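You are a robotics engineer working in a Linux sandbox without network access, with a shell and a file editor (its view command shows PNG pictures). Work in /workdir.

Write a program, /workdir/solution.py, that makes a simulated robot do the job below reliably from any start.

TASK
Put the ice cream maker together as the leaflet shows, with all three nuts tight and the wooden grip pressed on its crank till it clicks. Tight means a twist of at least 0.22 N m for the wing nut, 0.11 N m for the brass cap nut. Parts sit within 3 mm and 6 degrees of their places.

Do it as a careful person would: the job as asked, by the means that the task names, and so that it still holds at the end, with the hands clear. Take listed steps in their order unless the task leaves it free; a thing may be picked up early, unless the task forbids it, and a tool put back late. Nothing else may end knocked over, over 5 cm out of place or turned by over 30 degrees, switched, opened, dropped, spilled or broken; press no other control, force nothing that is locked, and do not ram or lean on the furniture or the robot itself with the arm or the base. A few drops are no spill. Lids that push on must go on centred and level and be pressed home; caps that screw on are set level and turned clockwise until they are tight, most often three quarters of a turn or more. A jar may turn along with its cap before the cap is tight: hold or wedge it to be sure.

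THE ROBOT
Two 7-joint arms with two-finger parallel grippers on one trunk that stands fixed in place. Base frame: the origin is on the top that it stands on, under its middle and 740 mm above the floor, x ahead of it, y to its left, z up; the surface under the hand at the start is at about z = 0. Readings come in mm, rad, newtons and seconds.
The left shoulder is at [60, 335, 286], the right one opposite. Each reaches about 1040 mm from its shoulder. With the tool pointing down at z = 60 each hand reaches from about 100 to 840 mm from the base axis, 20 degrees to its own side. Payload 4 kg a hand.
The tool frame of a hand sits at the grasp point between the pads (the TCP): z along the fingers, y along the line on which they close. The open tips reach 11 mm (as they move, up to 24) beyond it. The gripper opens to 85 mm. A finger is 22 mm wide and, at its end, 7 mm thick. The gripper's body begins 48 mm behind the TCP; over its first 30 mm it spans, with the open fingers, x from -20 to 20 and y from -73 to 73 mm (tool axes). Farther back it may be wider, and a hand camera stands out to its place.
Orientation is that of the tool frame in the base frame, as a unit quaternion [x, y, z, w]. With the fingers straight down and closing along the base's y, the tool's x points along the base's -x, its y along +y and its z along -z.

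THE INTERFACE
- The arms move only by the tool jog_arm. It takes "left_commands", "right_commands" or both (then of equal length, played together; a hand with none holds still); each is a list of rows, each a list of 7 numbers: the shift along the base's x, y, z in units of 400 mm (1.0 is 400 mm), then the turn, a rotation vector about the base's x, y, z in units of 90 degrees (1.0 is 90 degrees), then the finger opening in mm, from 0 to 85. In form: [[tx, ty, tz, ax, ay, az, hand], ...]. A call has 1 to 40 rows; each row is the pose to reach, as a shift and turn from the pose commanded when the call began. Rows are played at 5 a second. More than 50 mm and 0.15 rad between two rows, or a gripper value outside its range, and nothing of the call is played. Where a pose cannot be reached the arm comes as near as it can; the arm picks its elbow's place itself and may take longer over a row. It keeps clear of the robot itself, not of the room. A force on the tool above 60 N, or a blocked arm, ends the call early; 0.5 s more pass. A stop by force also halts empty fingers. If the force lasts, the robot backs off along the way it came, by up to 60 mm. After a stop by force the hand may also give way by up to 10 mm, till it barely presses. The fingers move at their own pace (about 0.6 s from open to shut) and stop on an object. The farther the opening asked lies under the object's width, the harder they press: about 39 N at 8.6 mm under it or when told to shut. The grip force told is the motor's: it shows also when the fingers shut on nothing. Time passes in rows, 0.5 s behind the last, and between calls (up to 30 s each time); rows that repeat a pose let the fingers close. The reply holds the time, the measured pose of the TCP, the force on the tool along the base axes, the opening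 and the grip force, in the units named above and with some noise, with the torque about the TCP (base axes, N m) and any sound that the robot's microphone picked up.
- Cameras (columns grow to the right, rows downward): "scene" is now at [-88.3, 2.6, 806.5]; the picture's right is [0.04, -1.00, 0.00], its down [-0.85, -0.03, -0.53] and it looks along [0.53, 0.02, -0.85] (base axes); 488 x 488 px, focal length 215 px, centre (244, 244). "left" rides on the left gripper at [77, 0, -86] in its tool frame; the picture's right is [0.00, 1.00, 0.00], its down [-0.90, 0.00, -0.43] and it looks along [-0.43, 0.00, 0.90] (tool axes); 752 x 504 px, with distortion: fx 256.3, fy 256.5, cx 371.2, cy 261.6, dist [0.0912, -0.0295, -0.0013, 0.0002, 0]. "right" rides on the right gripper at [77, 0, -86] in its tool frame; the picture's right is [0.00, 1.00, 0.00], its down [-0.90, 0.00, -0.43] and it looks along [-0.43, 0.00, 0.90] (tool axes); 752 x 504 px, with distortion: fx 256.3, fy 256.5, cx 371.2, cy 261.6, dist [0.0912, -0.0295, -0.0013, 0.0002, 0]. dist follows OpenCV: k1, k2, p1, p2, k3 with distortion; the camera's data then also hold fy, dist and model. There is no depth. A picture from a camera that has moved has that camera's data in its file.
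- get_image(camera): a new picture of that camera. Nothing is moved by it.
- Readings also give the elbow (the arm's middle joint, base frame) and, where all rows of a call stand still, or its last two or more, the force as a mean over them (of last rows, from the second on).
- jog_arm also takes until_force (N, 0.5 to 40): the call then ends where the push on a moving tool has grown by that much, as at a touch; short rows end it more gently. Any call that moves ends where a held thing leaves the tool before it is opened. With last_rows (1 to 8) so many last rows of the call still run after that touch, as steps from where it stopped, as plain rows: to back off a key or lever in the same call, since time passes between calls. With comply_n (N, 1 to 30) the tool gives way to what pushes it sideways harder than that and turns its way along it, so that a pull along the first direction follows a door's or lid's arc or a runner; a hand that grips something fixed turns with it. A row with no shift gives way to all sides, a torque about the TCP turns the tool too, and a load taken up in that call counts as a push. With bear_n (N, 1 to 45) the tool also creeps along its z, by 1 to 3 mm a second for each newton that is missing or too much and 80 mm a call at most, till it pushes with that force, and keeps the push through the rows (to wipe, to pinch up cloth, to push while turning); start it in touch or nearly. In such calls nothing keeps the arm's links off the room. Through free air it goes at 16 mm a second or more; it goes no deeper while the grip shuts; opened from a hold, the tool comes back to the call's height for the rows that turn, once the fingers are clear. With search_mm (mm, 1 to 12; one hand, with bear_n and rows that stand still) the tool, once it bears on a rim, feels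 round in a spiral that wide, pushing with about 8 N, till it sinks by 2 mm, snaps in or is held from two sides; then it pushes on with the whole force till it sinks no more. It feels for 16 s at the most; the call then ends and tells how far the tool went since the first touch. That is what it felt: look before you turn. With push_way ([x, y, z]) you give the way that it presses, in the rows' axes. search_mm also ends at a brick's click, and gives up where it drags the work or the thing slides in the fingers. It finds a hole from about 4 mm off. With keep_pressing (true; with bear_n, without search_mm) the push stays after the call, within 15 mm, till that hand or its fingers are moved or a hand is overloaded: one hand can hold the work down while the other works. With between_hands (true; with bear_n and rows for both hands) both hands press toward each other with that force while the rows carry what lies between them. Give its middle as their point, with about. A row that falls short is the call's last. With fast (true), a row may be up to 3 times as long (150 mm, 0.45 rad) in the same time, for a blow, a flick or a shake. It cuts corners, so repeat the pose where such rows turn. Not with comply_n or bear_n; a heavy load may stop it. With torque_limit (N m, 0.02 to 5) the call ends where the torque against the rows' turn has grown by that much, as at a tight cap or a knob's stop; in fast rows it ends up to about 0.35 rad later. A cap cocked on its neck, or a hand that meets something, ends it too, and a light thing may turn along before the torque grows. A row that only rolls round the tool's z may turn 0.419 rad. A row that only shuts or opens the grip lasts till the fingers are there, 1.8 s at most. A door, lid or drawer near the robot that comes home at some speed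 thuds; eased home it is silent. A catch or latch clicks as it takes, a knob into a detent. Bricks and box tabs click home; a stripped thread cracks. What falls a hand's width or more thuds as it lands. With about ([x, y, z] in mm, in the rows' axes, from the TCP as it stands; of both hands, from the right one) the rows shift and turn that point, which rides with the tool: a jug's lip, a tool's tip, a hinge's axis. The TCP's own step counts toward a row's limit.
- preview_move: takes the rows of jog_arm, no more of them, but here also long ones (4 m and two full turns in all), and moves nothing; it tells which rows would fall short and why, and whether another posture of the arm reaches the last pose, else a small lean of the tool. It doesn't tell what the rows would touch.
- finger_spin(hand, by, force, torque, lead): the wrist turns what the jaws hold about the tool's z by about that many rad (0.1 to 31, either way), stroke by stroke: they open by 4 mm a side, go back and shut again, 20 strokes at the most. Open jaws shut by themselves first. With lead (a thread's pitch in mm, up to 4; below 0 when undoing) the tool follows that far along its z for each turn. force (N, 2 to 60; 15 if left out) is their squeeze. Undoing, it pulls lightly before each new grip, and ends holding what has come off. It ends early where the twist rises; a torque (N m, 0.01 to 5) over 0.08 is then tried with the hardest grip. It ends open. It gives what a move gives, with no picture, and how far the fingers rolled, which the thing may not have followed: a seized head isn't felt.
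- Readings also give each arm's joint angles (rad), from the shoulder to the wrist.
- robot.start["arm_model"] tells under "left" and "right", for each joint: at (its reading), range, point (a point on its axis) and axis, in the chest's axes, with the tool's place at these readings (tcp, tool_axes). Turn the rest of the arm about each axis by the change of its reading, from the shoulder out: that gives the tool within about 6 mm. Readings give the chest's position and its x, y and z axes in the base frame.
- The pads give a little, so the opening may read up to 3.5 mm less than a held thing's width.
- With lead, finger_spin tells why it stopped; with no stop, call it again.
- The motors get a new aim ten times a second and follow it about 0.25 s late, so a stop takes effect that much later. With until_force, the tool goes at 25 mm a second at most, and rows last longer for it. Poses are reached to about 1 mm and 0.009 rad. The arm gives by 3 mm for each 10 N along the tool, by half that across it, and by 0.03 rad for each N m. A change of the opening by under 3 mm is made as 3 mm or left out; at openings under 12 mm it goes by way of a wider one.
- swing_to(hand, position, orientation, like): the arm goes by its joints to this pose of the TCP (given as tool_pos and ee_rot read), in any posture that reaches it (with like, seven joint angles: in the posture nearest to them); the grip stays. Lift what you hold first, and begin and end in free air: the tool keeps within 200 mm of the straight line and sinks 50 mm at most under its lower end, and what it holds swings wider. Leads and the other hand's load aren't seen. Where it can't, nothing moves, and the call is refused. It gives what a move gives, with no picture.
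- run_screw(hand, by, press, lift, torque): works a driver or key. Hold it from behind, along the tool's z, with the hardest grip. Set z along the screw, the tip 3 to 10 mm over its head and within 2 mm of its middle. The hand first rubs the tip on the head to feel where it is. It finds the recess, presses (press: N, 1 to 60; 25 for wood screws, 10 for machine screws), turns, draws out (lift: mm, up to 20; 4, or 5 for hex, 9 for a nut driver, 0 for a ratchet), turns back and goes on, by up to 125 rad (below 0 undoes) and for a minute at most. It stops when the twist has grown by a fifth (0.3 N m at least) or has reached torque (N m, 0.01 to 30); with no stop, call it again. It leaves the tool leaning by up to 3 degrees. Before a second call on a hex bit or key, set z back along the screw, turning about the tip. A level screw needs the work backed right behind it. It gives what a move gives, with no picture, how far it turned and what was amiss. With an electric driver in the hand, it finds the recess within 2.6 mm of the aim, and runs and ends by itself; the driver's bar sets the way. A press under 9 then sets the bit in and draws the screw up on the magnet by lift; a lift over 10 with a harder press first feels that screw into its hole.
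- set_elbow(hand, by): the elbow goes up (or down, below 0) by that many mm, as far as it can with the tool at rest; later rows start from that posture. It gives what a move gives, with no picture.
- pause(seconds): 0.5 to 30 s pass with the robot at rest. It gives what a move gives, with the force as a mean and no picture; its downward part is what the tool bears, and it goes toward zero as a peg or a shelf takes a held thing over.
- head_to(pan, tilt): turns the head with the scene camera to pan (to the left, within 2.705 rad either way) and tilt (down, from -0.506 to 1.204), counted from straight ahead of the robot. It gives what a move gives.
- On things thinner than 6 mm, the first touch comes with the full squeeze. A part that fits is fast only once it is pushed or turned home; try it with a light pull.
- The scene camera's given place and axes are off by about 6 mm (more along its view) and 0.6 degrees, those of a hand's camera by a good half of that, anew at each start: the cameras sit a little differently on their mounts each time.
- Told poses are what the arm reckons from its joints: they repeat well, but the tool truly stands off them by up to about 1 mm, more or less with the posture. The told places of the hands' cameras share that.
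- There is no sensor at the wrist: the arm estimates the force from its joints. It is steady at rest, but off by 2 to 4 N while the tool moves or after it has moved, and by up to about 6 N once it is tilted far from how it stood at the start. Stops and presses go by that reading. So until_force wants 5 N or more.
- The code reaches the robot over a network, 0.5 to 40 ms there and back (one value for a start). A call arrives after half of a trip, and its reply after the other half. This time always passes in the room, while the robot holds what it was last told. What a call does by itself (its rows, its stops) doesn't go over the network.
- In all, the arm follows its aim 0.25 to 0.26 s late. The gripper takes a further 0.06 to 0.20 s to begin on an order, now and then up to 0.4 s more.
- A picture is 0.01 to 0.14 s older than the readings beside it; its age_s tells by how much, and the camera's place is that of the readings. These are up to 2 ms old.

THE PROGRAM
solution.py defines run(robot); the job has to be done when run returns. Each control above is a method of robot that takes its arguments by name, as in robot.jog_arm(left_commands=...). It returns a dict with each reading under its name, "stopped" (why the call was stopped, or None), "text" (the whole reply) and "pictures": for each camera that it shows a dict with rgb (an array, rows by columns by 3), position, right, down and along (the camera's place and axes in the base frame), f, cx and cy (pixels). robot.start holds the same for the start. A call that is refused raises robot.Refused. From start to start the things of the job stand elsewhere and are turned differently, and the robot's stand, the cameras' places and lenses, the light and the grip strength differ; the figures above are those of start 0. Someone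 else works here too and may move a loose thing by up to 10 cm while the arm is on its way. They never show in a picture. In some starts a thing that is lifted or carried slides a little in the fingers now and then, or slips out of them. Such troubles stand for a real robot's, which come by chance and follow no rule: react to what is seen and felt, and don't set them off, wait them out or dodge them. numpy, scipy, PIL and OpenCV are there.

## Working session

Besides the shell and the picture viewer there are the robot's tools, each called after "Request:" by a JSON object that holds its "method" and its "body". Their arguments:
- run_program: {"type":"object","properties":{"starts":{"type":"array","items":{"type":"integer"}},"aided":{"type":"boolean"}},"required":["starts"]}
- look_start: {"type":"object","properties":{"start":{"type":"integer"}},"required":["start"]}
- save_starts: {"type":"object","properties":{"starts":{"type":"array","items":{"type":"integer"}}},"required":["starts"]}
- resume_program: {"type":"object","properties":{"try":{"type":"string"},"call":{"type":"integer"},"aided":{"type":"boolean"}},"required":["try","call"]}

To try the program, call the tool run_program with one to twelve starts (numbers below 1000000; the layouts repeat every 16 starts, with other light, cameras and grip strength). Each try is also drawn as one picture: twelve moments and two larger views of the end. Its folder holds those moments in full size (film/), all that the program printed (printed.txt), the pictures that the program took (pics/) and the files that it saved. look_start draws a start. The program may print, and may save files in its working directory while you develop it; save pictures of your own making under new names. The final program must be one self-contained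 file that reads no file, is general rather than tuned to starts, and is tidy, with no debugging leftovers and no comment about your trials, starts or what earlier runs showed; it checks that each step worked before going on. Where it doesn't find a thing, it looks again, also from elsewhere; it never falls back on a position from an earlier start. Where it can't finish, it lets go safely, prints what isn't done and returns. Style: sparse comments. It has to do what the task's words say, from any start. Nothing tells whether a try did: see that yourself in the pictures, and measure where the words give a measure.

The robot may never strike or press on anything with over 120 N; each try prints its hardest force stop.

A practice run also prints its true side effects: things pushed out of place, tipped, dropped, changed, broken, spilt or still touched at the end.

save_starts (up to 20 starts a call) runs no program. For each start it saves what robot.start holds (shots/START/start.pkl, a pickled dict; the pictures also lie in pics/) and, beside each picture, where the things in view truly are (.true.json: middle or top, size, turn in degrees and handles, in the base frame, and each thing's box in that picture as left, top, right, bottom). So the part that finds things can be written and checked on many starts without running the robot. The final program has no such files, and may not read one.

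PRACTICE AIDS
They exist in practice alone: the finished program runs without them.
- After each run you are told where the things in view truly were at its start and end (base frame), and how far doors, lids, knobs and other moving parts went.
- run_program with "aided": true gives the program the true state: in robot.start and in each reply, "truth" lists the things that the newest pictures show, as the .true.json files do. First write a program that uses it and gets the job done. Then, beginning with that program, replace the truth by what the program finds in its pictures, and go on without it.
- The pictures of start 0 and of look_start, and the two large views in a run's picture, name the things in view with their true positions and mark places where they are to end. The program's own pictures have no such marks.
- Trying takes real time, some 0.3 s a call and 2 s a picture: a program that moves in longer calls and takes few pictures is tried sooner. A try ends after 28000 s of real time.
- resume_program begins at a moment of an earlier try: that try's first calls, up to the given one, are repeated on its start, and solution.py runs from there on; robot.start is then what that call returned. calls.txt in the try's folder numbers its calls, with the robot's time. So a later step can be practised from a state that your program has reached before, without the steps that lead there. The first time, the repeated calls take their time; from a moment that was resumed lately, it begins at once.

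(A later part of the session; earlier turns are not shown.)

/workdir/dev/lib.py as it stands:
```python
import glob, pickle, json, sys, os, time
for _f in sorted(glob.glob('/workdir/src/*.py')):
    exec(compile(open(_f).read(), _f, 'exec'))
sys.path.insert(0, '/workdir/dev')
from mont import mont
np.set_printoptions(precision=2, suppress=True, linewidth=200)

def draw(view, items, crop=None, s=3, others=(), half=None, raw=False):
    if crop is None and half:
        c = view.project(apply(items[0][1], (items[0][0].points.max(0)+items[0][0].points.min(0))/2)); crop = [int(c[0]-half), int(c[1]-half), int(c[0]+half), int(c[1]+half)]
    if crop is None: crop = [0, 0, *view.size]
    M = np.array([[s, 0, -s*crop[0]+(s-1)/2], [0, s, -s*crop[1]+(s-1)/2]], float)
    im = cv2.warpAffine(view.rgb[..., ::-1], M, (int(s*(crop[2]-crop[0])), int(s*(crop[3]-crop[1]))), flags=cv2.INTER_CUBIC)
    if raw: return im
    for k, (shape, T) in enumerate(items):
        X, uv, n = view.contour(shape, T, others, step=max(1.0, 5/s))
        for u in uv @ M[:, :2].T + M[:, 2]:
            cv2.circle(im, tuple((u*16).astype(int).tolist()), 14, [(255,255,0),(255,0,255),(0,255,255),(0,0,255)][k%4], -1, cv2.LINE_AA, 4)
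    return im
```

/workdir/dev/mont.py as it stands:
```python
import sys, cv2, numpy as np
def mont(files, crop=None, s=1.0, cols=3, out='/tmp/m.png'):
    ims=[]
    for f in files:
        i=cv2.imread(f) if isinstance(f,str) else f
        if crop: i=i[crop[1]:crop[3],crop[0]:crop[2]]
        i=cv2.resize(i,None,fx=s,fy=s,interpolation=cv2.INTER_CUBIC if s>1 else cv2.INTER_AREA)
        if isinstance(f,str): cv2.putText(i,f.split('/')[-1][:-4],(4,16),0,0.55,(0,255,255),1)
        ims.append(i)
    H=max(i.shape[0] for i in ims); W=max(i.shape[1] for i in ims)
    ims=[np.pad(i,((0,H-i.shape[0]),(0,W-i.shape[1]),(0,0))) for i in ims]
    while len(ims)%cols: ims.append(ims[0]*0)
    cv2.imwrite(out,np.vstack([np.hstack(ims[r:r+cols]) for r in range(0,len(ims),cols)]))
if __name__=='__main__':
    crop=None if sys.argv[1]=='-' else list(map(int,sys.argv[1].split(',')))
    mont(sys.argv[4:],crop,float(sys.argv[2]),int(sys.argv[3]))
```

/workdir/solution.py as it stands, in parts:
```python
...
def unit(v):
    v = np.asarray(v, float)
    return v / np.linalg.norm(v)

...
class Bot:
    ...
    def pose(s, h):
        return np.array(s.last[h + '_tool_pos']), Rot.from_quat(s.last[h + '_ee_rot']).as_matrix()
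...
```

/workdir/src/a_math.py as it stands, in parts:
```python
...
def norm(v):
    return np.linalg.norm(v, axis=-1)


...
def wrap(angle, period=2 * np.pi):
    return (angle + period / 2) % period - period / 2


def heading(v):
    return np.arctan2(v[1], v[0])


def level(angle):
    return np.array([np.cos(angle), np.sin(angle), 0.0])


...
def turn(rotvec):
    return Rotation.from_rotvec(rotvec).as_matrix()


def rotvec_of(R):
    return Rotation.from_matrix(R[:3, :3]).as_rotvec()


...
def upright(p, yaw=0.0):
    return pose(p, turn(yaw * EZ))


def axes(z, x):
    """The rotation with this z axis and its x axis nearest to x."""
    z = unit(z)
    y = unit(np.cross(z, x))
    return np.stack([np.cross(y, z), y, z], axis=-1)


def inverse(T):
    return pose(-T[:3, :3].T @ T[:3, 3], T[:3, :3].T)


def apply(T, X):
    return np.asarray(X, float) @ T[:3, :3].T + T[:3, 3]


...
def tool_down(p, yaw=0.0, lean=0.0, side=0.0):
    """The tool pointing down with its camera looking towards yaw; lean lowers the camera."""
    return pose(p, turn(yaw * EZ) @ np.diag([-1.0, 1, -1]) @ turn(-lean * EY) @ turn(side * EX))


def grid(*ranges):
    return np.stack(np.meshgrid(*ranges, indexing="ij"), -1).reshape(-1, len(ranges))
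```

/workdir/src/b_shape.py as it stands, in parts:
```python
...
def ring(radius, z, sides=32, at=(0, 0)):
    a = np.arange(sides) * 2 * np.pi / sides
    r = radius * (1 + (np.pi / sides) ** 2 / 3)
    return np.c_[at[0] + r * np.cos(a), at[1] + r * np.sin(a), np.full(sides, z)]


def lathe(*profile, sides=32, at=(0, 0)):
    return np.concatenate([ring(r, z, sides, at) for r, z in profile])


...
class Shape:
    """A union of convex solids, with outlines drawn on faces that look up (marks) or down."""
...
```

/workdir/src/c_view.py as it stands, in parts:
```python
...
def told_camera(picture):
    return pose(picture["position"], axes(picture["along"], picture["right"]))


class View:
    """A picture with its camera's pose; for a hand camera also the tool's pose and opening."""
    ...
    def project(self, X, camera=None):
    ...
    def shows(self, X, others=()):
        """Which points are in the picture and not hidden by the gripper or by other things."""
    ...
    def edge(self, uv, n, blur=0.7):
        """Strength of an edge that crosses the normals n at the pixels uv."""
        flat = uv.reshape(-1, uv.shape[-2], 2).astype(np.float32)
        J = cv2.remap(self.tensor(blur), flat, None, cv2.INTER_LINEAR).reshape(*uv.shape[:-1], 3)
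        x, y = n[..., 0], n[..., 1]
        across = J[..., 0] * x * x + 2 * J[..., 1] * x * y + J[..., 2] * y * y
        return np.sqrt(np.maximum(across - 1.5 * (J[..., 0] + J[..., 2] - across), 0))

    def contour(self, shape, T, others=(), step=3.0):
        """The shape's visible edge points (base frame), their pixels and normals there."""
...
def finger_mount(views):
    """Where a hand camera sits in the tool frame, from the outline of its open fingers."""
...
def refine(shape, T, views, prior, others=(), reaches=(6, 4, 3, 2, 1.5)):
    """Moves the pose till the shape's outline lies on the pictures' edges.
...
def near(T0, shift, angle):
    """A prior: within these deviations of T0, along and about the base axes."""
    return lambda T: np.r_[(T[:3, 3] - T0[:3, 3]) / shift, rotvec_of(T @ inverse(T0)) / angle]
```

```bash
cd /workdir; cat > src/d_arm.py <<'EOF'

# ---------------------------------------------------------------- arms

def spin(axis, angles):
    return turn(np.multiply.outer(angles, axis))


def zyz(R):
    return (np.arctan2(R[:, 1, 2], R[:, 0, 2]), np.arccos(np.clip(R[:, 2, 2], -1, 1)),
            np.arctan2(R[:, 2, 1], -R[:, 2, 0]))


class Arm:
    """Kinematics of one arm, for choosing postures."""

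    def __init__(self, model, chest):
        self.at = np.array(model["at"])
        self.point = np.array(model["point"]) + chest
        self.axis = unit(model["axis"])
        self.low, self.high = np.array(model["range"]).T
        self.tool = pose(np.array(model["tcp"]) + chest, np.array(model["tool_axes"]).T)
        tools, joints, ways = self.forward(np.zeros((1, 7)))
        self.rest = tools[0, :3, :3]
        self.sign = np.sign(ways[0].sum(1))
        self.shoulder = np.r_[joints[0, 0, :2], joints[0, 1, 2]]
        self.upper, self.fore, self.hand = np.diff(np.r_[joints[0, [1, 3, 5], 2], tools[0, 2, 3]])

    def forward(self, q):
        """Tool poses, joint places and joint axes for rows of joint angles."""
        R, t = np.tile(np.eye(3), (len(q), 1, 1)), np.zeros((len(q), 3))
        joints, ways = [], []
        for i in range(7):
            joints.append(R @ self.point[i] + t)
            ways.append(R @ self.axis[i])
            R = R @ spin(self.axis[i], q[:, i] - self.at[i])
            t = joints[-1] - R @ self.point[i]
        T = np.tile(np.eye(4), (len(q), 1, 1))
        T[:, :3, :3], T[:, :3, 3] = R @ self.tool[:3, :3], R @ self.tool[:3, 3] + t
        return T, np.stack(joints, 1), np.stack(ways, 1)

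    def postures(self, T, swivels=np.arange(-75, 76, 15) * DEG):
        """Joint angles that reach the pose with the elbow up, each with a cost."""
        swivel, shoulder_flip, wrist_flip = grid(swivels, [0, 1], [0, 1]).T
        wrist = np.tile(T[:3, 3] - self.hand * T[:3, 2] - self.shoulder, (len(swivel), 1))
        if not 215 < norm(wrist[0]) < self.upper + self.fore + 5:
            return np.zeros((0, 7)), np.zeros(0)
        for _ in range(3):
            d = np.minimum(norm(wrist), self.upper + self.fore - 0.5)[:, None]
            n = unit(wrist)
            up = unit(EZ - n * n[:, 2:])
            ahead = (d * d + self.upper ** 2 - self.fore ** 2) / (2 * d)
            out = np.cos(swivel)[:, None] * up + np.sin(swivel)[:, None] * np.cross(n, up)
            elbow = ahead * n + np.sqrt(np.maximum(self.upper ** 2 - ahead ** 2, 1)) * out
            e1, e2 = unit(elbow), unit(d * n - elbow)
            R = axes(e1, e2)
            bend = np.arccos(np.clip(np.sum(e1 * e2, 1), -1, 1))
            rest = (R @ spin(EY, bend)).transpose(0, 2, 1) @ T[:3, :3] @ self.rest.T
            q = np.stack([*zyz(R), bend, *zyz(rest)], 1)
            for first, flip in ((0, shoulder_flip), (4, wrist_flip)):
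                q[:, [first, first + 2]] += np.pi * flip[:, None]
                q[:, first + 1] *= 1 - 2 * flip
            q = wrap(q * self.sign)
            error = self.forward(q)[0][:, :3, 3] - T[:3, 3]
            wrist = wrist - error
        room = np.minimum(q - self.low, self.high - q)
        good = (norm(error) < 4) & (room.min(1) > 0.04) & (q[:, 3] > 0.25)
        cost = (np.sum(np.maximum(0.45 - room, 0) ** 2, 1) * 8 + 0.8 * swivel ** 2
                + 0.06 * np.sum(q[:, [0, 2, 4]] ** 2, 1) + 6 * np.maximum(0.7 - q[:, 3], 0) ** 2
                + 4 * np.maximum(0.35 - np.abs(q[:, 5]), 0) + 0.3 * wrist_flip)
        order = np.flatnonzero(good)[np.argsort(cost[good])]
        return q[order], cost[order]

    def follow(self, q, T):
        """The posture nearest to q that reaches the pose, or None."""
        tool = self.forward(q[None])[0][0]
        far, angle = gap(T, tool)
        steps = int(far / 40 + angle / 0.2) + 1
        weight = np.array([1, 1, 1, 300, 300, 300.0])
        for k in [*range(steps, 0, -1), 1, 1, 1]:
            tools, joints, ways = self.forward(q[None])
            miss = np.r_[T[:3, 3] - tools[0, :3, 3], rotvec_of(T[:3, :3] @ tools[0, :3, :3].T)] * weight
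            J = np.c_[np.cross(ways[0], tools[0, :3, 3] - joints[0]), ways[0]].T * weight[:, None]
            free = np.clip(np.minimum(q - self.low, self.high - q) / 0.3, 0.15, 1)
            step = free * (J.T @ np.linalg.solve(J * free @ J.T + 30 * np.eye(6), miss / k))
            q = np.clip(q + step, self.low + 0.02, self.high - 0.02)
        far, angle = gap(T, self.forward(q[None])[0][0])
        return q if far < 1 and angle < 0.01 and q[3] > 0.15 else None

EOF
cat > dev/build.sh <<'EOF'
#!/bin/sh
cd /workdir; cat src/*.py "$@" > solution.py; python3 -m py_compile solution.py
EOF
chmod +x dev/build.sh
cat > dev/explore.py <<'EOF'
import pickle
class Bot:
    def __init__(s, robot):
        s.r = robot; s.last = robot.start; s.w = {h: 85. for h in HANDS}
        s.arm = {h: Arm(robot.start['arm_model'][h], robot.start['chest position']) for h in HANDS} if 'arm_model' in robot.start else {h: Arm(pickle.load(open('/workdir/shots/0/start.pkl','rb'))['arm_model'][h], [0,0,285.8]) for h in HANDS}
    def T(s, h):
        return pose(s.last[h + '_tool_pos'], Rotation.from_quat(s.last[h + '_ee_rot']).as_matrix())
    def move(s, h, T=None, w=None, step=45, hold=1, **kw):
        A = s.T(h); T = A if T is None else T
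        if w is not None: s.w[h] = w
        rv = rotvec_of(T @ inverse(A)); d = T[:3,3] - A[:3,3]
        n = int(min(39,max(1, np.ceil(norm(d) / step), np.ceil(norm(rv) / 0.14))))
        rows = [[*(d * k / n / 400), *(rv * k / n / (np.pi / 2)), s.w[h]] for k in range(1, n + 1)]
        rows += [rows[-1]] * hold
        s.last = s.r.jog_arm(**{h + '_commands': rows}, **kw)
        return s.last
    def swing(s, h, T):
        q, c = s.arm[h].postures(T)
        if not len(q): print('no ik', T[:3,3]); return None
        s.last = s.r.swing_to(hand=h, position=list(map(float, T[:3,3])), orientation=list(Rotation.from_matrix(T[:3,:3]).as_quat()), like=list(q[0]))
        return s.last
    def via(s, h, T, safe=330):
        A = s.T(h)
        if A[2,3] < safe - 5:
            for z in range(safe, int(A[2,3]), -40):
                U = pose([A[0,3], A[1,3], z], A)
                if len(s.arm[h].postures(U)[0]): s.move(h, U); break
        for z in range(max(safe, int(T[2,3])), int(T[2,3]) - 1, -40):
            U = pose([T[0,3], T[1,3], z], T)
            if len(s.arm[h].postures(U)[0]):
                s.swing(h, U); s.move(h, T); return s.move(h, T)
        print('unreachable', T[:3,3])
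    def pic(s, h, name=None):
        o = s.r.get_image(camera=h)
        p = o['pictures'][h]
        if name:
            pickle.dump({'pic': p, 'hand': h, 'truth': o.get('truth'), 'keys': list(o), 'read': {k: v for k, v in s.last.items() if k not in ('pictures',)}}, open(name + '.pkl', 'wb'))
            cv2.imwrite(name + '.png', p['rgb'][..., ::-1])
        return p
    def say(s, h, tag=''):
        o = s.last
        print(tag, 't', o['time'], o[h+'_tool_pos'], 'F', o[h+'_wrist_force'], 'M', o[h+'_moment'], 'w', o[h+'_width'], o[h+'_grasp_force'], o['stopped'] or '', {k: v for k, v in o.items() if not any(x in k for x in ('tool_pos','ee_rot','wrist_force','_moment','_width','grasp_force','joint','elbow','chest','head','truth','pictures','text','time','stopped'))} or '')

def look_at(target, az, el, dist):
    az, el = az * DEG, el * DEG
    a = level(az) * np.cos(el) - EZ * np.sin(el)
    return pose(np.asarray(target) - a * dist, axes(a, level(az + np.pi / 2))) @ inverse(NOMINAL_MOUNT)
EOF
cat > /tmp/x.py <<'EOF'
def run(robot):
    b = Bot(robot)
    T = {}
    for t in robot.start['truth']: T.setdefault(t['name'], []).append(np.array(t['centre']))
    def views(h, name, c, specs):
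        for i, (az, el, d) in enumerate(specs):
            try:
                if b.via(h, look_at(c, az, el, d)):
                    b.pic(h, '%s%d' % (name, i))
            except robot.Refused as e:
                print('refused', name, i, e)
    b.move('right', tool_down([350, -350, 420]))
    b.swing('left', tool_down([450, 250, 380]))
    b.pic('left', 'calL')
    views('left', 'wingA', [552,216,8], [(0, 70, 130), (132, 65, 130), (-48, 65, 130), (42, 45, 160), (-138, 45, 160), (132, 35, 190)])
    views('left', 'grip', [575,9,12], [(0, 65, 130), (-90, 55, 150)])
    views('left', 'cap', [540,153,10], [(0, 65, 130), (-90, 35, 190)])
    b.via('left', tool_down([450, 200, 330]))
    b.pic('right', 'calR')
    b.swing('right', look_at([450, 200, 410], 75, 0, 280))
    for k, (yaw, w) in enumerate([(75, 85), (-15, 85), (-15, 40), (-105, 12), (-195, 24)]):
        b.move('left', tool_down([450, 200, 330], yaw * DEG), w, hold=3)
        b.pic('right', 'hand%d' % k)
    b.move('left', tool_down([350, 400, 400], -2), 85)
    b.swing('right', tool_down([450, -200, 400]))
    views('right', 'frame', [722,-192,29], [(-45, 55, 180), (10, 55, 180)])
    views('right', 'crank', [640,-93,25], [(45, 65, 130), (-45, 65, 130)])
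    views('right', 'lid', [564,-183,25], [(0, 65, 150), (45, 35, 200)])
    views('right', 'pail', [382,-28,150], [(45, 90, 220), (0, 60, 240), (-45, 65, 240), (135, 65, 240)])
    views('right', 'stud', [461,-107,190], [(45, 30, 190), (135, 65, 130), (135, 20, 200)])
    print(robot.preview_move(right_commands=[[1.5,0,0,0,0,0,85],[1.5,0,0,0,0,2,85]]))
    print(robot.preview_move(right_commands=[[0,0,0.1,0,0,0,85]]))
EOF
dev/build.sh dev/explore.py /tmp/x.py
```

```text
(no output)
```

Request:
{"method": "run_program", "body": {"starts": [2], "aided": true}}

```text
start 2: the program ran to its end; ended at 353 s after 136 calls; force stops 0; side effects: none; picture: runs/006_start2/film.png
truly, at the start (base frame, mm): ice cream pail middle [382.0, -28.0, 104.0], turned 135.0 degrees; cream can middle [200.0, 101.0, 78.0], turned 19.0 degrees; dasher middle [128.0, 388.0, 32.0], turned 62.0 degrees; can lid middle [564.0, -183.0, 21.0], turned 11.0 degrees; cross frame middle [722.0, -192.0, 29.0], turned -135.0 degrees; crank arm middle [640.0, -93.0, 26.0], turned 135.0 degrees; wing nut middle [552.0, 216.0, 8.0], turned 42.0 degrees; wing nut middle [709.0, 59.0, 8.0], turned 160.0 degrees; brass cap nut middle [540.0, 153.0, 10.0], turned 81.0 degrees; crank grip middle [575.0, 9.0, 12.0], turned -3.0 degrees; ice cream parts board middle [294.0, 251.0, 9.0], turned 135.0 degrees; ice cream maker leaflet middle [448.0, -393.0, 133.0], turned 138.0 degrees; ice cream parts board middle [661.0, -131.0, 9.0], turned 135.0 degrees
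truly, at the end (base frame, mm): ice cream pail middle [382.0, -28.0, 104.0], turned 135.0 degrees; cream can middle [200.0, 101.0, 78.0], turned 19.0 degrees; dasher middle [128.0, 388.0, 32.0], turned 62.0 degrees; can lid middle [564.0, -183.0, 21.0], turned 11.0 degrees; cross frame middle [722.0, -192.0, 29.0], turned -135.0 degrees; crank arm middle [640.0, -93.0, 26.0], turned 135.0 degrees; wing nut middle [552.0, 216.0, 8.0], turned 42.0 degrees; wing nut middle [709.0, 59.0, 8.0], turned 160.0 degrees; brass cap nut middle [540.0, 153.0, 10.0], turned 81.0 degrees; crank grip middle [575.0, 9.0, 12.0], turned -3.0 degrees; ice cream parts board middle [661.0, -131.0, 9.0], turned 135.0 degrees; ice cream maker leaflet middle [448.0, -393.0, 133.0], turned 138.0 degrees; ice cream parts board middle [294.0, 251.0, 9.0], turned 135.0 degrees
truly, parts that move: toaster browning dial turns from 0 (shut) to 250 (open) degrees: 100 at the start, 100 to 100 on the way, 100 at the end; toaster cancel button slides from 0 (shut) to 2 (open) mm: -0 at the start, -0 to -0 on the way, -0 at the end
[575.0, 9.0, 12.0], 'size': [26.0, 26.0, 49.0], 'yaw': -3.0, 'tilt': 84, 'foot_top_z': [-3.0, 27.0]}, {'name': 'ice cream parts board', 'centre': [661.0, -131.0, 9.0], 'size': [240.0, 300.0, 18.0], 'yaw': 135.0, 'tilt': 0, 'foot_top_z': [0.0, 18.0]}, {'name': 'ice cream maker leaflet', 'centre': [448.0, -393.0, 133.0], 'size': [420.0, 193.0, 265.0], 'yaw': 138.0, 'tilt': 0, 'foot_top_z': [0.0, 265.0]}, {'name': 'ice cream parts board', 'centre': [294.0, 251.0, 9.0], 'size': [240.0, 300.0, 19.0], 'yaw': 135.0, 'tilt': 0, 'foot_top_z': [0.0, 19.0]}], 'pictures': {}}
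{'stopped': None, 'text': 'every row is in reach', 'every row is in reach': '', 'truth': [{'name': 'ice cream pail', 'centre': [382.0, -28.0, 104.0], 'size': [248.0, 200.0, 207.0], 'yaw': 135.0, 'tilt': 0, 'foot_top_z': [0.0, 207.0]}, {'name': 'cream can', 'centre': [200.0, 101.0, 78.0], 'size': [100.0, 100.0, 145.0], 'yaw': 19.0, 'tilt': 8, 'foot_top_z': [-3.0, 159.0]}, {'name': 'dasher', 'centre': [128.0, 388.0, 32.0], 'size': [86.0, 88.0, 207.0], 'yaw': 62.0, 'tilt': 94, 'foot_top_z': [-36.0, 100.0]}, {'name': 'can lid', 'centre': [564.0, -183.0, 21.0], 'size': [106.0, 106.0, 26.0], 'yaw': 11.0, 'tilt': 0, 'foot_top_z': [8.0, 34.0]}, {'name': 'cross frame', 'centre': [722.0, -192.0, 29.0], 'size': [248.0, 33.0, 22.0], 'yaw': -135.0, 'tilt': 0, 'foot_top_z': [18.0, 41.0]}, {'name': 'crank arm', 'centre': [640.0, -93.0, 26.0], 'size': [86.0, 22.0, 36.0], 'yaw': 135.0, 'tilt': 0, 'foot_top_z': [8.0, 44.0]}, {'name': 'wing nut', 'centre': [552.0, 216.0, 8.0], 'size': [39.0, 17.0, 24.0], 'yaw': 42.0, 'tilt': 90, 'foot_top_z': [0.0, 17.0]}, {'name': 'wing nut', 'centre': [709.0, 59.0, 8.0], 'size': [39.0, 17.0, 24.0], 'yaw': 160.0, 'tilt': 90, 'foot_top_z': [0.0, 17.0]}, {'name': 'brass cap nut', 'centre': [540.0, 153.0, 10.0], 'size': [24.0, 24.0, 20.0], 'yaw': 81.0, 'tilt': 0, 'foot_top_z': [0.0, 20.0]}, {'name': 'crank grip', 'centre': [575.0, 9.0, 12.0], 'size': [26.0, 26.0, 49.0], 'yaw': -3.0, 'tilt': 84, 'foot_top_z': [-3.0, 27.0]}, {'name': 'ice cream parts board', 'centre': [661.0, -131.0, 9.0], 'size': [240.0, 300.0, 18.0], 'yaw': 135.0, 'tilt': 0, 'foot_top_z': [0.0, 18.0]}, {'name': 'ice cream maker leaflet', 'centre': [448.0, -393.0, 133.0], 'size': [420.0, 193.0, 265.0], 'yaw': 138.0, 'tilt': 0, 'foot_top_z': [0.0, 265.0]}, {'name': 'ice cream parts board', 'centre':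 [294.0, 251.0, 9.0], 'size': [240.0, 300.0, 19.0], 'yaw': 135.0, 'tilt': 0, 'foot_top_z': [0.0, 19.0]}], 'pictures': {}}
```

```bash
cd /workdir/runs/006_start2; cut -c1-420 printed.txt | head; python3 -c "
import pickle; print(pickle.load(open('calL.pkl','rb'))['keys'])"; python3 ../../dev/mont.py 301,195,441,325 3.2 4 wingA?.png cap?.png; cp /tmp/m.png /tmp/m1.png; python3 ../../dev/mont.py 220,60,520,380 1.6 4 hand[0-3].png
```

```text
{'stopped': None, 'text': 'right hand would fall short: row 1, 2 (row 1: joint 6 at its end (1 is at the shoulder); short by 500.0 mm and 0.035 rad; no clear posture reaches the last pose from here)', 'right hand would fall short': 'row 1, 2 (row 1: joint 6 at its end (1 is at the shoulder); short by 500.0 mm and 0.035 rad; no clear posture reaches the last pose from here)', 'truth': [{'name': 'ice cream pail', 'cent
{'stopped': None, 'text': 'every row is in reach', 'every row is in reach': '', 'truth': [{'name': 'ice cream pail', 'centre': [382.0, -28.0, 104.0], 'size': [248.0, 200.0, 207.0], 'yaw': 135.0, 'tilt': 0, 'foot_top_z': [0.0, 207.0]}, {'name': 'cream can', 'centre': [200.0, 101.0, 78.0], 'size': [100.0, 100.0, 145.0], 'yaw': 19.0, 'tilt': 8, 'foot_top_z': [-3.0, 159.0]}, {'name': 'dasher', 'centre': [128.0, 388.0, 32
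['stopped', 'text', 'taken', 'truth', 'pictures']
```

View /tmp/m1.png

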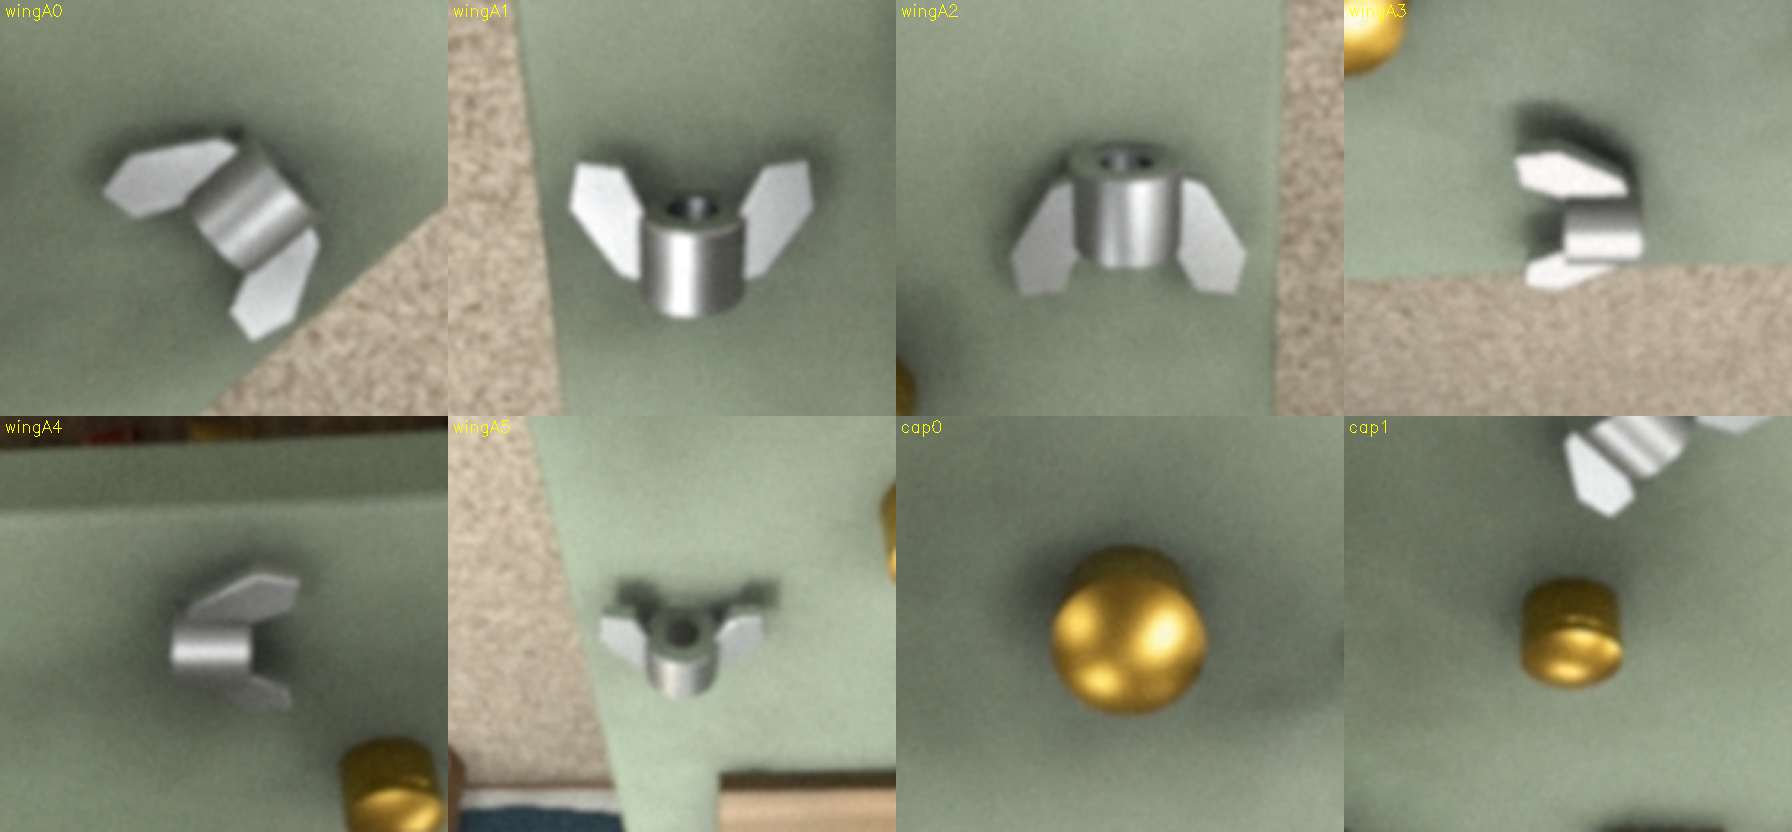

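View /tmp/m.png

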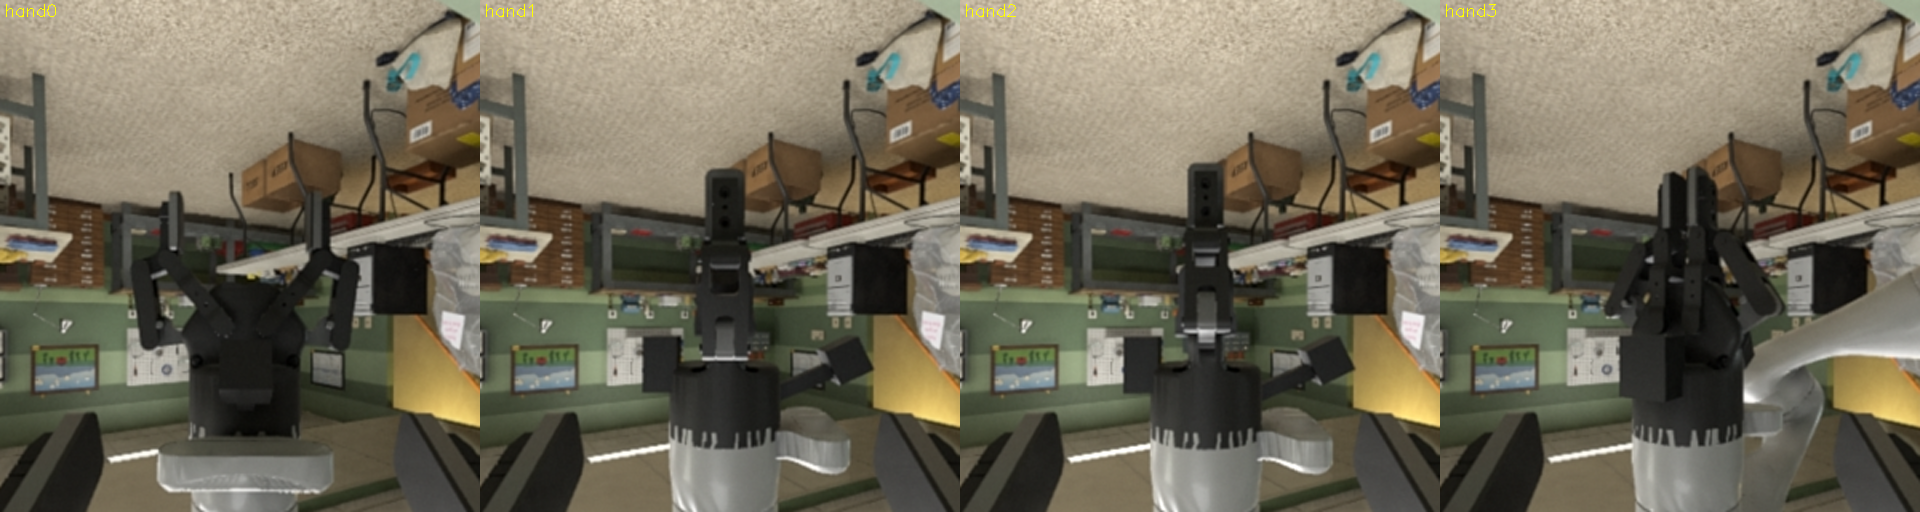

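```bash
cd /workdir
cat > src/e_parts.py <<'EOF'

# ---------------------------------------------------------------- the parts
# Each has its z along its axis, upwards as assembled, and its origin at its underside.

STUD_X, STUD_TOP, RIM_Z, LUG_Z = 110.0, 207.0, 170.0, 180.0


def both_sides(*solids):
    return [s * [k, 1, 1] for s in solids for k in (1, -1)]


def plate(corners, half):
    return np.array([(x, y, z) for x, z in corners for y in (-half, half)], float)


PAIL = Shape([lathe((84, 0), (100, RIM_Z), sides=48),
              *both_sides(box(96, 124, -15, 15, 168, LUG_Z),
                          lathe((4, LUG_Z), (4, STUD_TOP), sides=16, at=(STUD_X, 0)))],
             [ring(89, RIM_Z, 48)])
CAN = Shape([lathe((50, 0), (50, 145), sides=48)], [ring(48, 145, 48)])
DASHER = Shape([lathe((5, 6), (5, 183), sides=16), box(-4, 4, -4, 4, 183, 196), lathe((3, 196), (3, 207), sides=12),
                *[box(-43, 43, -1.5, 1.5, z - 3, z + 3) for z in (30, 62, 94)],
                *[box(-2, 2, -42, 42, z - 3, z + 3) for z in (12, 122)],
                *[box(-3, 3, y - 3, y + 3, 12, 122) for y in (-41, 41)]])
LID = Shape([lathe((53, 0), (53, 10), sides=48), lathe((14, 10), (14, 26))], [ring(5.5, 26)])
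FRAME = Shape([box(-110, 110, -11, 11, 0, 10), lathe((16.5, 0), (16.5, 22)),
               *both_sides(lathe((14, 0), (14, 10), at=(STUD_X, 0)))],
              [ring(5.5, 22), *both_sides(ring(5, 10, at=(STUD_X, 0)))])
WING_NUT = Shape([lathe((8.5, 0), (8.5, 15), sides=24),
                  *both_sides(plate([(8, 2), (11, 2), (19.5, 16), (18, 24), (11, 23), (8, 14)], 1.5))],
                 [ring(4, 15, 16)], [ring(4, 0, 16)])
CRANK = Shape([box(-11, 11, -11, 11, 0, 12), box(11, 75, -8, 8, 0, 7), lathe((4, 7), (4, 36), sides=16, at=(65, 0))],
              [np.array([(4.3, 4.3, 12), (-4.3, 4.3, 12), (-4.3, -4.3, 12), (4.3, -4.3, 12)])])
CAP_NUT = Shape([lathe((11.5, 0), (11.5, 14)), lathe((12, 14), (11, 17), (7, 19.2), (0.1, 20))])
GRIP = Shape([lathe((11, 0), (11, 34)), lathe((11, 34), (13, 40), (12, 45), (7, 48.3), (0.1, 49))],
             undersides=[ring(4.5, 0, 16)])

EOF
cat >> dev/lib.py <<'EOF'

_m = {}
def loadv(run, name, hand=None):
    z = pickle.load(open(f'/workdir/runs/{run}/{name}.pkl', 'rb')); p = z['pic']; r = z['read']
    cam = told_camera(p)
    h = hand or min(HANDS, key=lambda h: norm(cam[:3, 3] - r[h + '_tool_pos']))
    if (run, h) not in _m:
        vs = []
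        for f in sorted(glob.glob(f'/workdir/runs/{run}/pics/*_{h}.png'))[:5]:
            q = json.load(open(f[:-3] + 'json')); q['rgb'] = cv2.imread(f)[..., ::-1].copy(); vs.append(View(q, np.eye(4)))
        _m[run, h] = finger_mount(vs)
    tool = cam @ inverse(pose([76.8, 0, -86.5 if h == 'left' else -86.95], axes([-0.4305, 0, 0.9025], EY)))
    return View(p, tool @ _m[run, h], tool, r[h + '_width'])
def free(T0): return near(T0, 30, 1)
def flat(T): return np.r_[T[:2, 2] / 0.002]
def each_solid(shape, T, views, its=(4, 3, 2, 1.5, 1.5)):
    """Fit shift and scale per solid to check dimensions."""
    for i, so in enumerate(shape.solids):
        c = (so.max(0) + so.min(0)) / 2; x = np.r_[0, 0, 0, 0, 0, 0.]; half = (so.max(0) - so.min(0)) / 2
        rest = [(Shape([s for j, s in enumerate(shape.solids) if j != i]), T)] if len(shape.solids) > 1 else []
        for reach in its:
            sh = Shape([c + x[:3] + (so - c) * (1 + x[3:] / half)]); seen = []
            for v in views:
                X, uv, n = v.contour(sh, T, rest, step=1.5)
                if len(X) < 3: continue
                s = np.arange(-reach, reach + .01, .125); e = v.edge(uv[:, None] + s[:, None] * n[:, None], n[:, None]); k = e.argmax(1)
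                ok = (k > 0) & (k < len(s) - 1) & (e.max(1) > 0.015)
                seen.append((v, ((apply(inverse(T), X) - c - x[:3]) / (1 + x[3:] / half))[ok], (uv + s[k][:, None] * n)[ok], n[ok]))
            x = least_squares(lambda x: np.concatenate([np.sum((v.project(apply(T, c + x[:3] + X * (1 + x[3:] / half))) - uv) * n, 1) for v, X, uv, n in seen] + [x * .1]), x, loss='cauchy', f_scale=.5).x
            x[3:] = np.maximum(x[3:], -0.8 * half)
        print(i, 'lo', c + x[:3] - half - x[3:], 'hi', c + x[:3] + half + x[3:], ' was', c - half, c + half)
EOF
cat > dev/t2.py <<'EOF'
from lib import *
R='006_start2'
vs=[loadv(R,n) for n in ('pail0','pail1','pail2','pail3','stud0','stud1','stud2')]
T0=upright([382,-28,0],135*DEG)
T=refine(PAIL,T0,vs,lambda T:np.r_[flat(T),T[2,3]/.05]); print(T[:3,3],heading(T[:,0])/DEG)
each_solid(PAIL,T,vs)
mont([draw(vs[0],[(PAIL,T)],[150,100,600,420],2),draw(vs[1],[(PAIL,T)],[150,60,600,380],2)]+[draw(v,[(PAIL,T)],[296,200,446,310],6) for v in (vs[4],vs[6])],cols=2)
EOF
cd dev; python3 t2.py
```

```text
[381.24 -28.5    0.  ] 134.90851034675416
0 lo [-100.25 -100.21   -0.09] hi [100.69 100.38 166.39]  was [-100.14 -100.14    0.  ] [100.14 100.14 170.  ]
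1 lo [ 94.76 -15.51 168.29] hi [124.01  16.07 180.81]  was [ 96. -15. 168.] [124.  15. 180.]
2 lo [-124.09  -15.95  166.86] hi [-94.25  15.55 180.56]  was [-124.  -15.  168.] [-96.  15. 180.]
3 lo [105.77  -3.65 179.79] hi [114.29   3.59 207.61]  was [105.95  -4.05 180.  ] [114.05   4.05 207.  ]
4 lo [-114.21   -4.25  179.96] hi [-106.9     3.89  206.96]  was [-114.05   -4.05  180.  ] [-105.95    4.05  207.  ]
```

View /tmp/m.png

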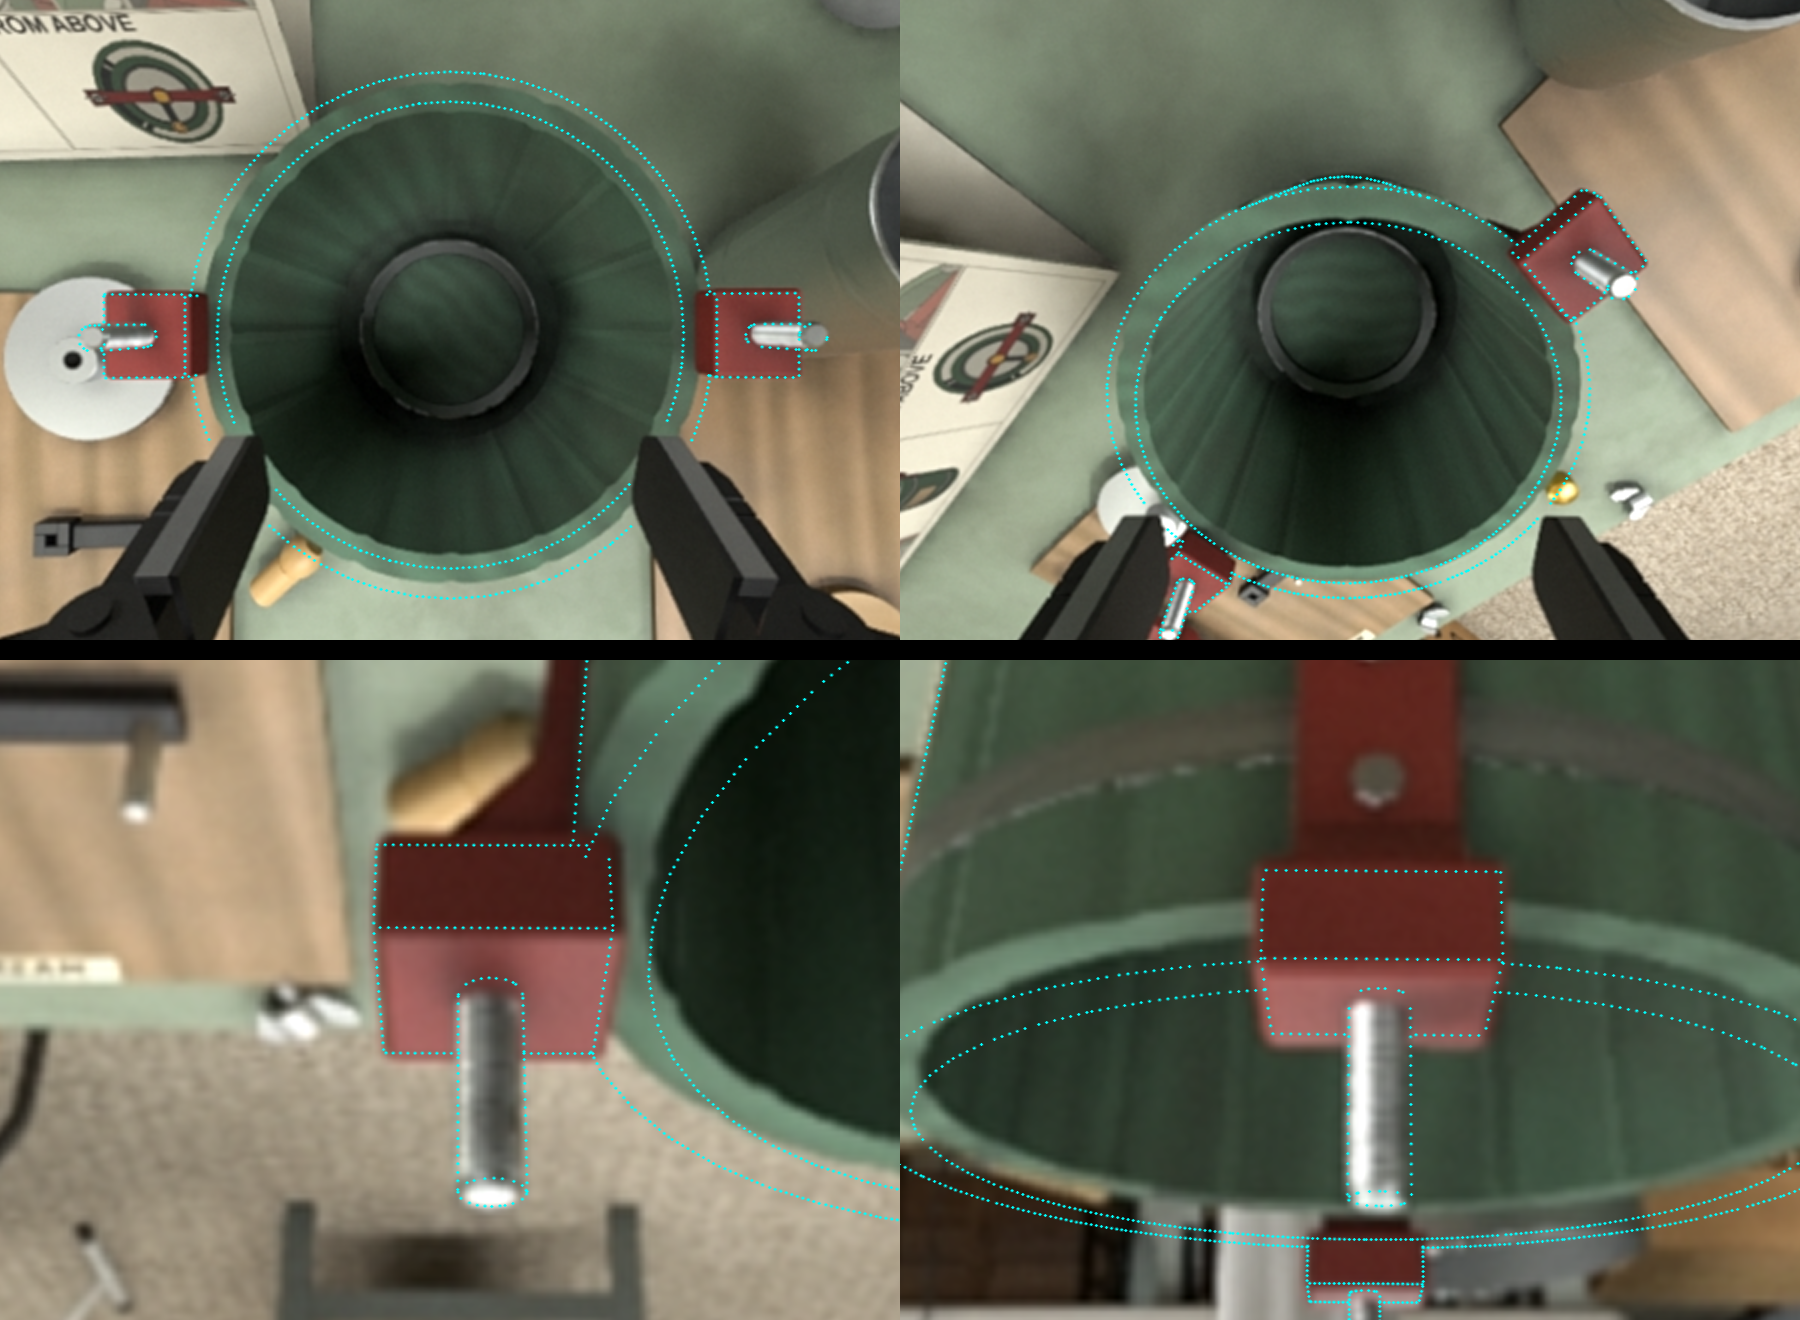

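```bash
cd /workdir/dev; cat >> lib.py <<'EOF'

def circle(T, views, r, z, at=(0, 0), others=(), its=(5, 3, 2, 1.5), tag='', fixz=False):
    x = np.array([at[0], at[1], z, r], float); a = np.arange(90) * 4 * DEG; u = np.c_[np.cos(a), np.sin(a), 0 * a]
    for reach in its:
        seen = []
        for v in views:
            X = apply(T, x[:3] + x[3] * u); uv = v.project(X); n = unit(np.roll(uv, 1, 0) - np.roll(uv, -1, 0))[:, ::-1] * [1, -1]
            s = np.arange(-reach, reach + .01, .125); e = v.edge(uv[:, None] + s[:, None] * n[:, None], n[:, None]); k = e.argmax(1)
            ok = (k > 0) & (k < len(s) - 1) & (e.max(1) > 0.012) & v.shows(X, others)
            seen.append((v, u[ok], (uv + s[k][:, None] * n)[ok], n[ok]))
        o = least_squares(lambda x: np.concatenate([np.sum((v.project(apply(T, x[:3] + x[3] * u)) - uv) * n, 1) for v, u, uv, n in seen] + [[(x[2] - z) * (100 if fixz else .1)]]), x, loss='cauchy', f_scale=.5); x = o.x
    print(tag, 'circle xy', x[:2], 'z %.1f r %.2f' % (x[2], x[3]), 'n', len(o.fun), 'med %.2f' % np.median(np.abs(o.fun)))
EOF
cat > t2.py <<'EOF'
from lib import *
R='006_start2'; R0='003_start0'
vs=[loadv(R,n) for n in ('pail0','pail1','pail2','pail3','stud0','stud2')]
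T=upright([381.24,-28.5,0],134.9*DEG)
circle(T,vs,99,160,tag='rim out'); circle(T,vs,88,160,tag='rim in'); 
for r in (52,58):
  for z in (20,30): circle(T,[vs[0],vs[1],vs[2],vs[3]],r,z,tag='seat',its=(3,2,2,1.5))
out=[]
def go(name,shape,vs,T0,prior,half,s):
    T=refine(shape,T0,vs,prior); print(name,T[:3,3],T[:3,0],T[:3,2]); each_solid(shape,T,vs); return T
vs=[loadv(R,n) for n in ('lid0','lid1')]
T=go('lid',LID,vs,upright([564,-183,8]),lambda T:np.r_[flat(T),(T[2,3]-8)/.05],0,0)
circle(T,vs,53,10,tag='lid');circle(T,vs,14,26,tag='hub');circle(T,vs,5.5,26,tag='hole'); out+=[draw(vs[1],[(LID,T)],half=75,s=4)]
vs=[loadv(R,n) for n in ('crank0','crank1')]
T=go('crank',CRANK,vs,upright([640,-93,8]-32*level(135*DEG),135*DEG),lambda T:np.r_[flat(T),(T[2,3]-8)/.05],0,0); out+=[draw(v,[(CRANK,T)],half=100,s=3) for v in vs]
vs=[loadv(R,n) for n in ('frame0','frame1')]
T=go('frame',FRAME,vs,upright([722,-192,18],45*DEG),lambda T:np.r_[flat(T),(T[2,3]-18)/.05],0,0); out+=[draw(vs[0],[(FRAME,T)],[170,210,320,360],s=4),draw(vs[0],[(FRAME,T)],[300,210,450,360],s=4)]
circle(T,vs,5.5,22,tag='hole');circle(T,vs,16.5,22,tag='boss');circle(T,vs,5,10,at=(110,0),tag='hole');circle(T,vs,5,10,at=(-110,0),tag='hole')
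vs=[loadv(R,n) for n in ('cap0','cap1')]
T=go('cap',CAP_NUT,vs,upright([540,153,0]),lambda T:np.r_[flat(T),(T[2,3])/.05],0,0); out+=[draw(vs[1],[(CAP_NUT,T)],half=30,s=10)]
mont(out,cols=3)
EOF
python3 t2.py
```

```text
rim out circle xy [ 0.79 -0.02] z 160.3 r 99.89 n 451 med 0.40
rim in circle xy [0.87 0.02] z 160.6 r 88.47 n 506 med 0.37
seat circle xy [ 0.78 -0.01] z 22.5 r 51.42 n 333 med 0.28
seat circle xy [ 0.76 -0.02] z 22.5 r 51.40 n 335 med 0.27
seat circle xy [ 0.82 -0.17] z 26.7 r 59.61 n 359 med 0.36
seat circle xy [ 0.83 -0.17] z 26.8 r 59.61 n 359 med 0.36
lid [ 562.49 -182.93    8.01] [ 1.    0.08 -0.  ] [0. 0. 1.]
0 lo [-53.68 -53.82   0.88] hi [53.59 53.71 11.66]  was [-53.08 -53.08   0.  ] [53.08 53.08 10.  ]
1 lo [-14.6  -15.14  11.61] hi [14.99 14.9  26.82]  was [-14.04 -14.04  10.  ] [14.04 14.04 26.  ]
lid circle xy [-0.05 -0.07] z 11.7 r 53.64 n 181 med 0.25
hub circle xy [ 0.4  -0.26] z 26.6 r 14.78 n 125 med 0.24
hole circle xy [ 0.   -0.02] z 26.8 r 5.11 n 181 med 0.36
crank [ 661.84 -114.75    8.01] [-0.7   0.71  0.  ] [ 0. -0.  1.]
0 lo [-10.79 -10.06   2.02] hi [10.83 11.33 13.27]  was [-11. -11.   0.] [11. 11. 12.]
1 lo [10.98 -6.71 -0.36] hi [74.74  7.81  9.67]  was [11. -8.  0.] [75.  8.  7.]
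2 lo [61.87 -3.2  10.65] hi [69.01  5.43 35.72]  was [60.95 -4.05  7.  ] [69.05  4.05 36.  ]
frame [ 721.66 -191.87   18.  ] [0.71 0.71 0.  ] [-0. -0.  1.]
0 lo [-105.63  -10.28    1.46] hi [108.21  11.31  10.62]  was [-110.  -11.    0.] [110.  11.  10.]
1 lo [-17.5  -17.12   0.82] hi [17.84 18.61 22.02]  was [-16.55 -16.55   0.  ] [16.55 16.55 22.  ]
2 lo [ 95.11 -14.     1.16] hi [125.07  15.66  11.68]  was [ 95.96 -14.04   0.  ] [124.04  14.04  10.  ]
3 lo [-125.04  -14.44    0.68] hi [-94.75  15.41  11.48]  was [-124.04  -14.04    0.  ] [-95.96  14.04  10.  ]
hole circle xy [0.03 0.86] z 23.1 r 5.19 n 181 med 0.23
boss circle xy [0.17 0.79] z 22.1 r 17.71 n 170 med 0.24
hole circle xy [110.24   0.88] z 12.3 r 4.02 n 181 med 0.15
hole circle xy [-109.98    0.64] z 12.2 r 4.46 n 181 med 0.25
cap [538.73 153.24   0.  ] [ 0.97  0.24 -0.  ] [ 0. -0.  1.]
0 lo [-12.02 -11.21   0.86] hi [11.73 11.43 14.  ]  was [-11.54 -11.54   0.  ] [11.54 11.54 14.  ]
1 lo [-11.92 -11.99  14.81] hi [12.09 12.07 17.02]  was [-12.04 -12.04  14.  ] [12.04 12.04 20.  ]
```

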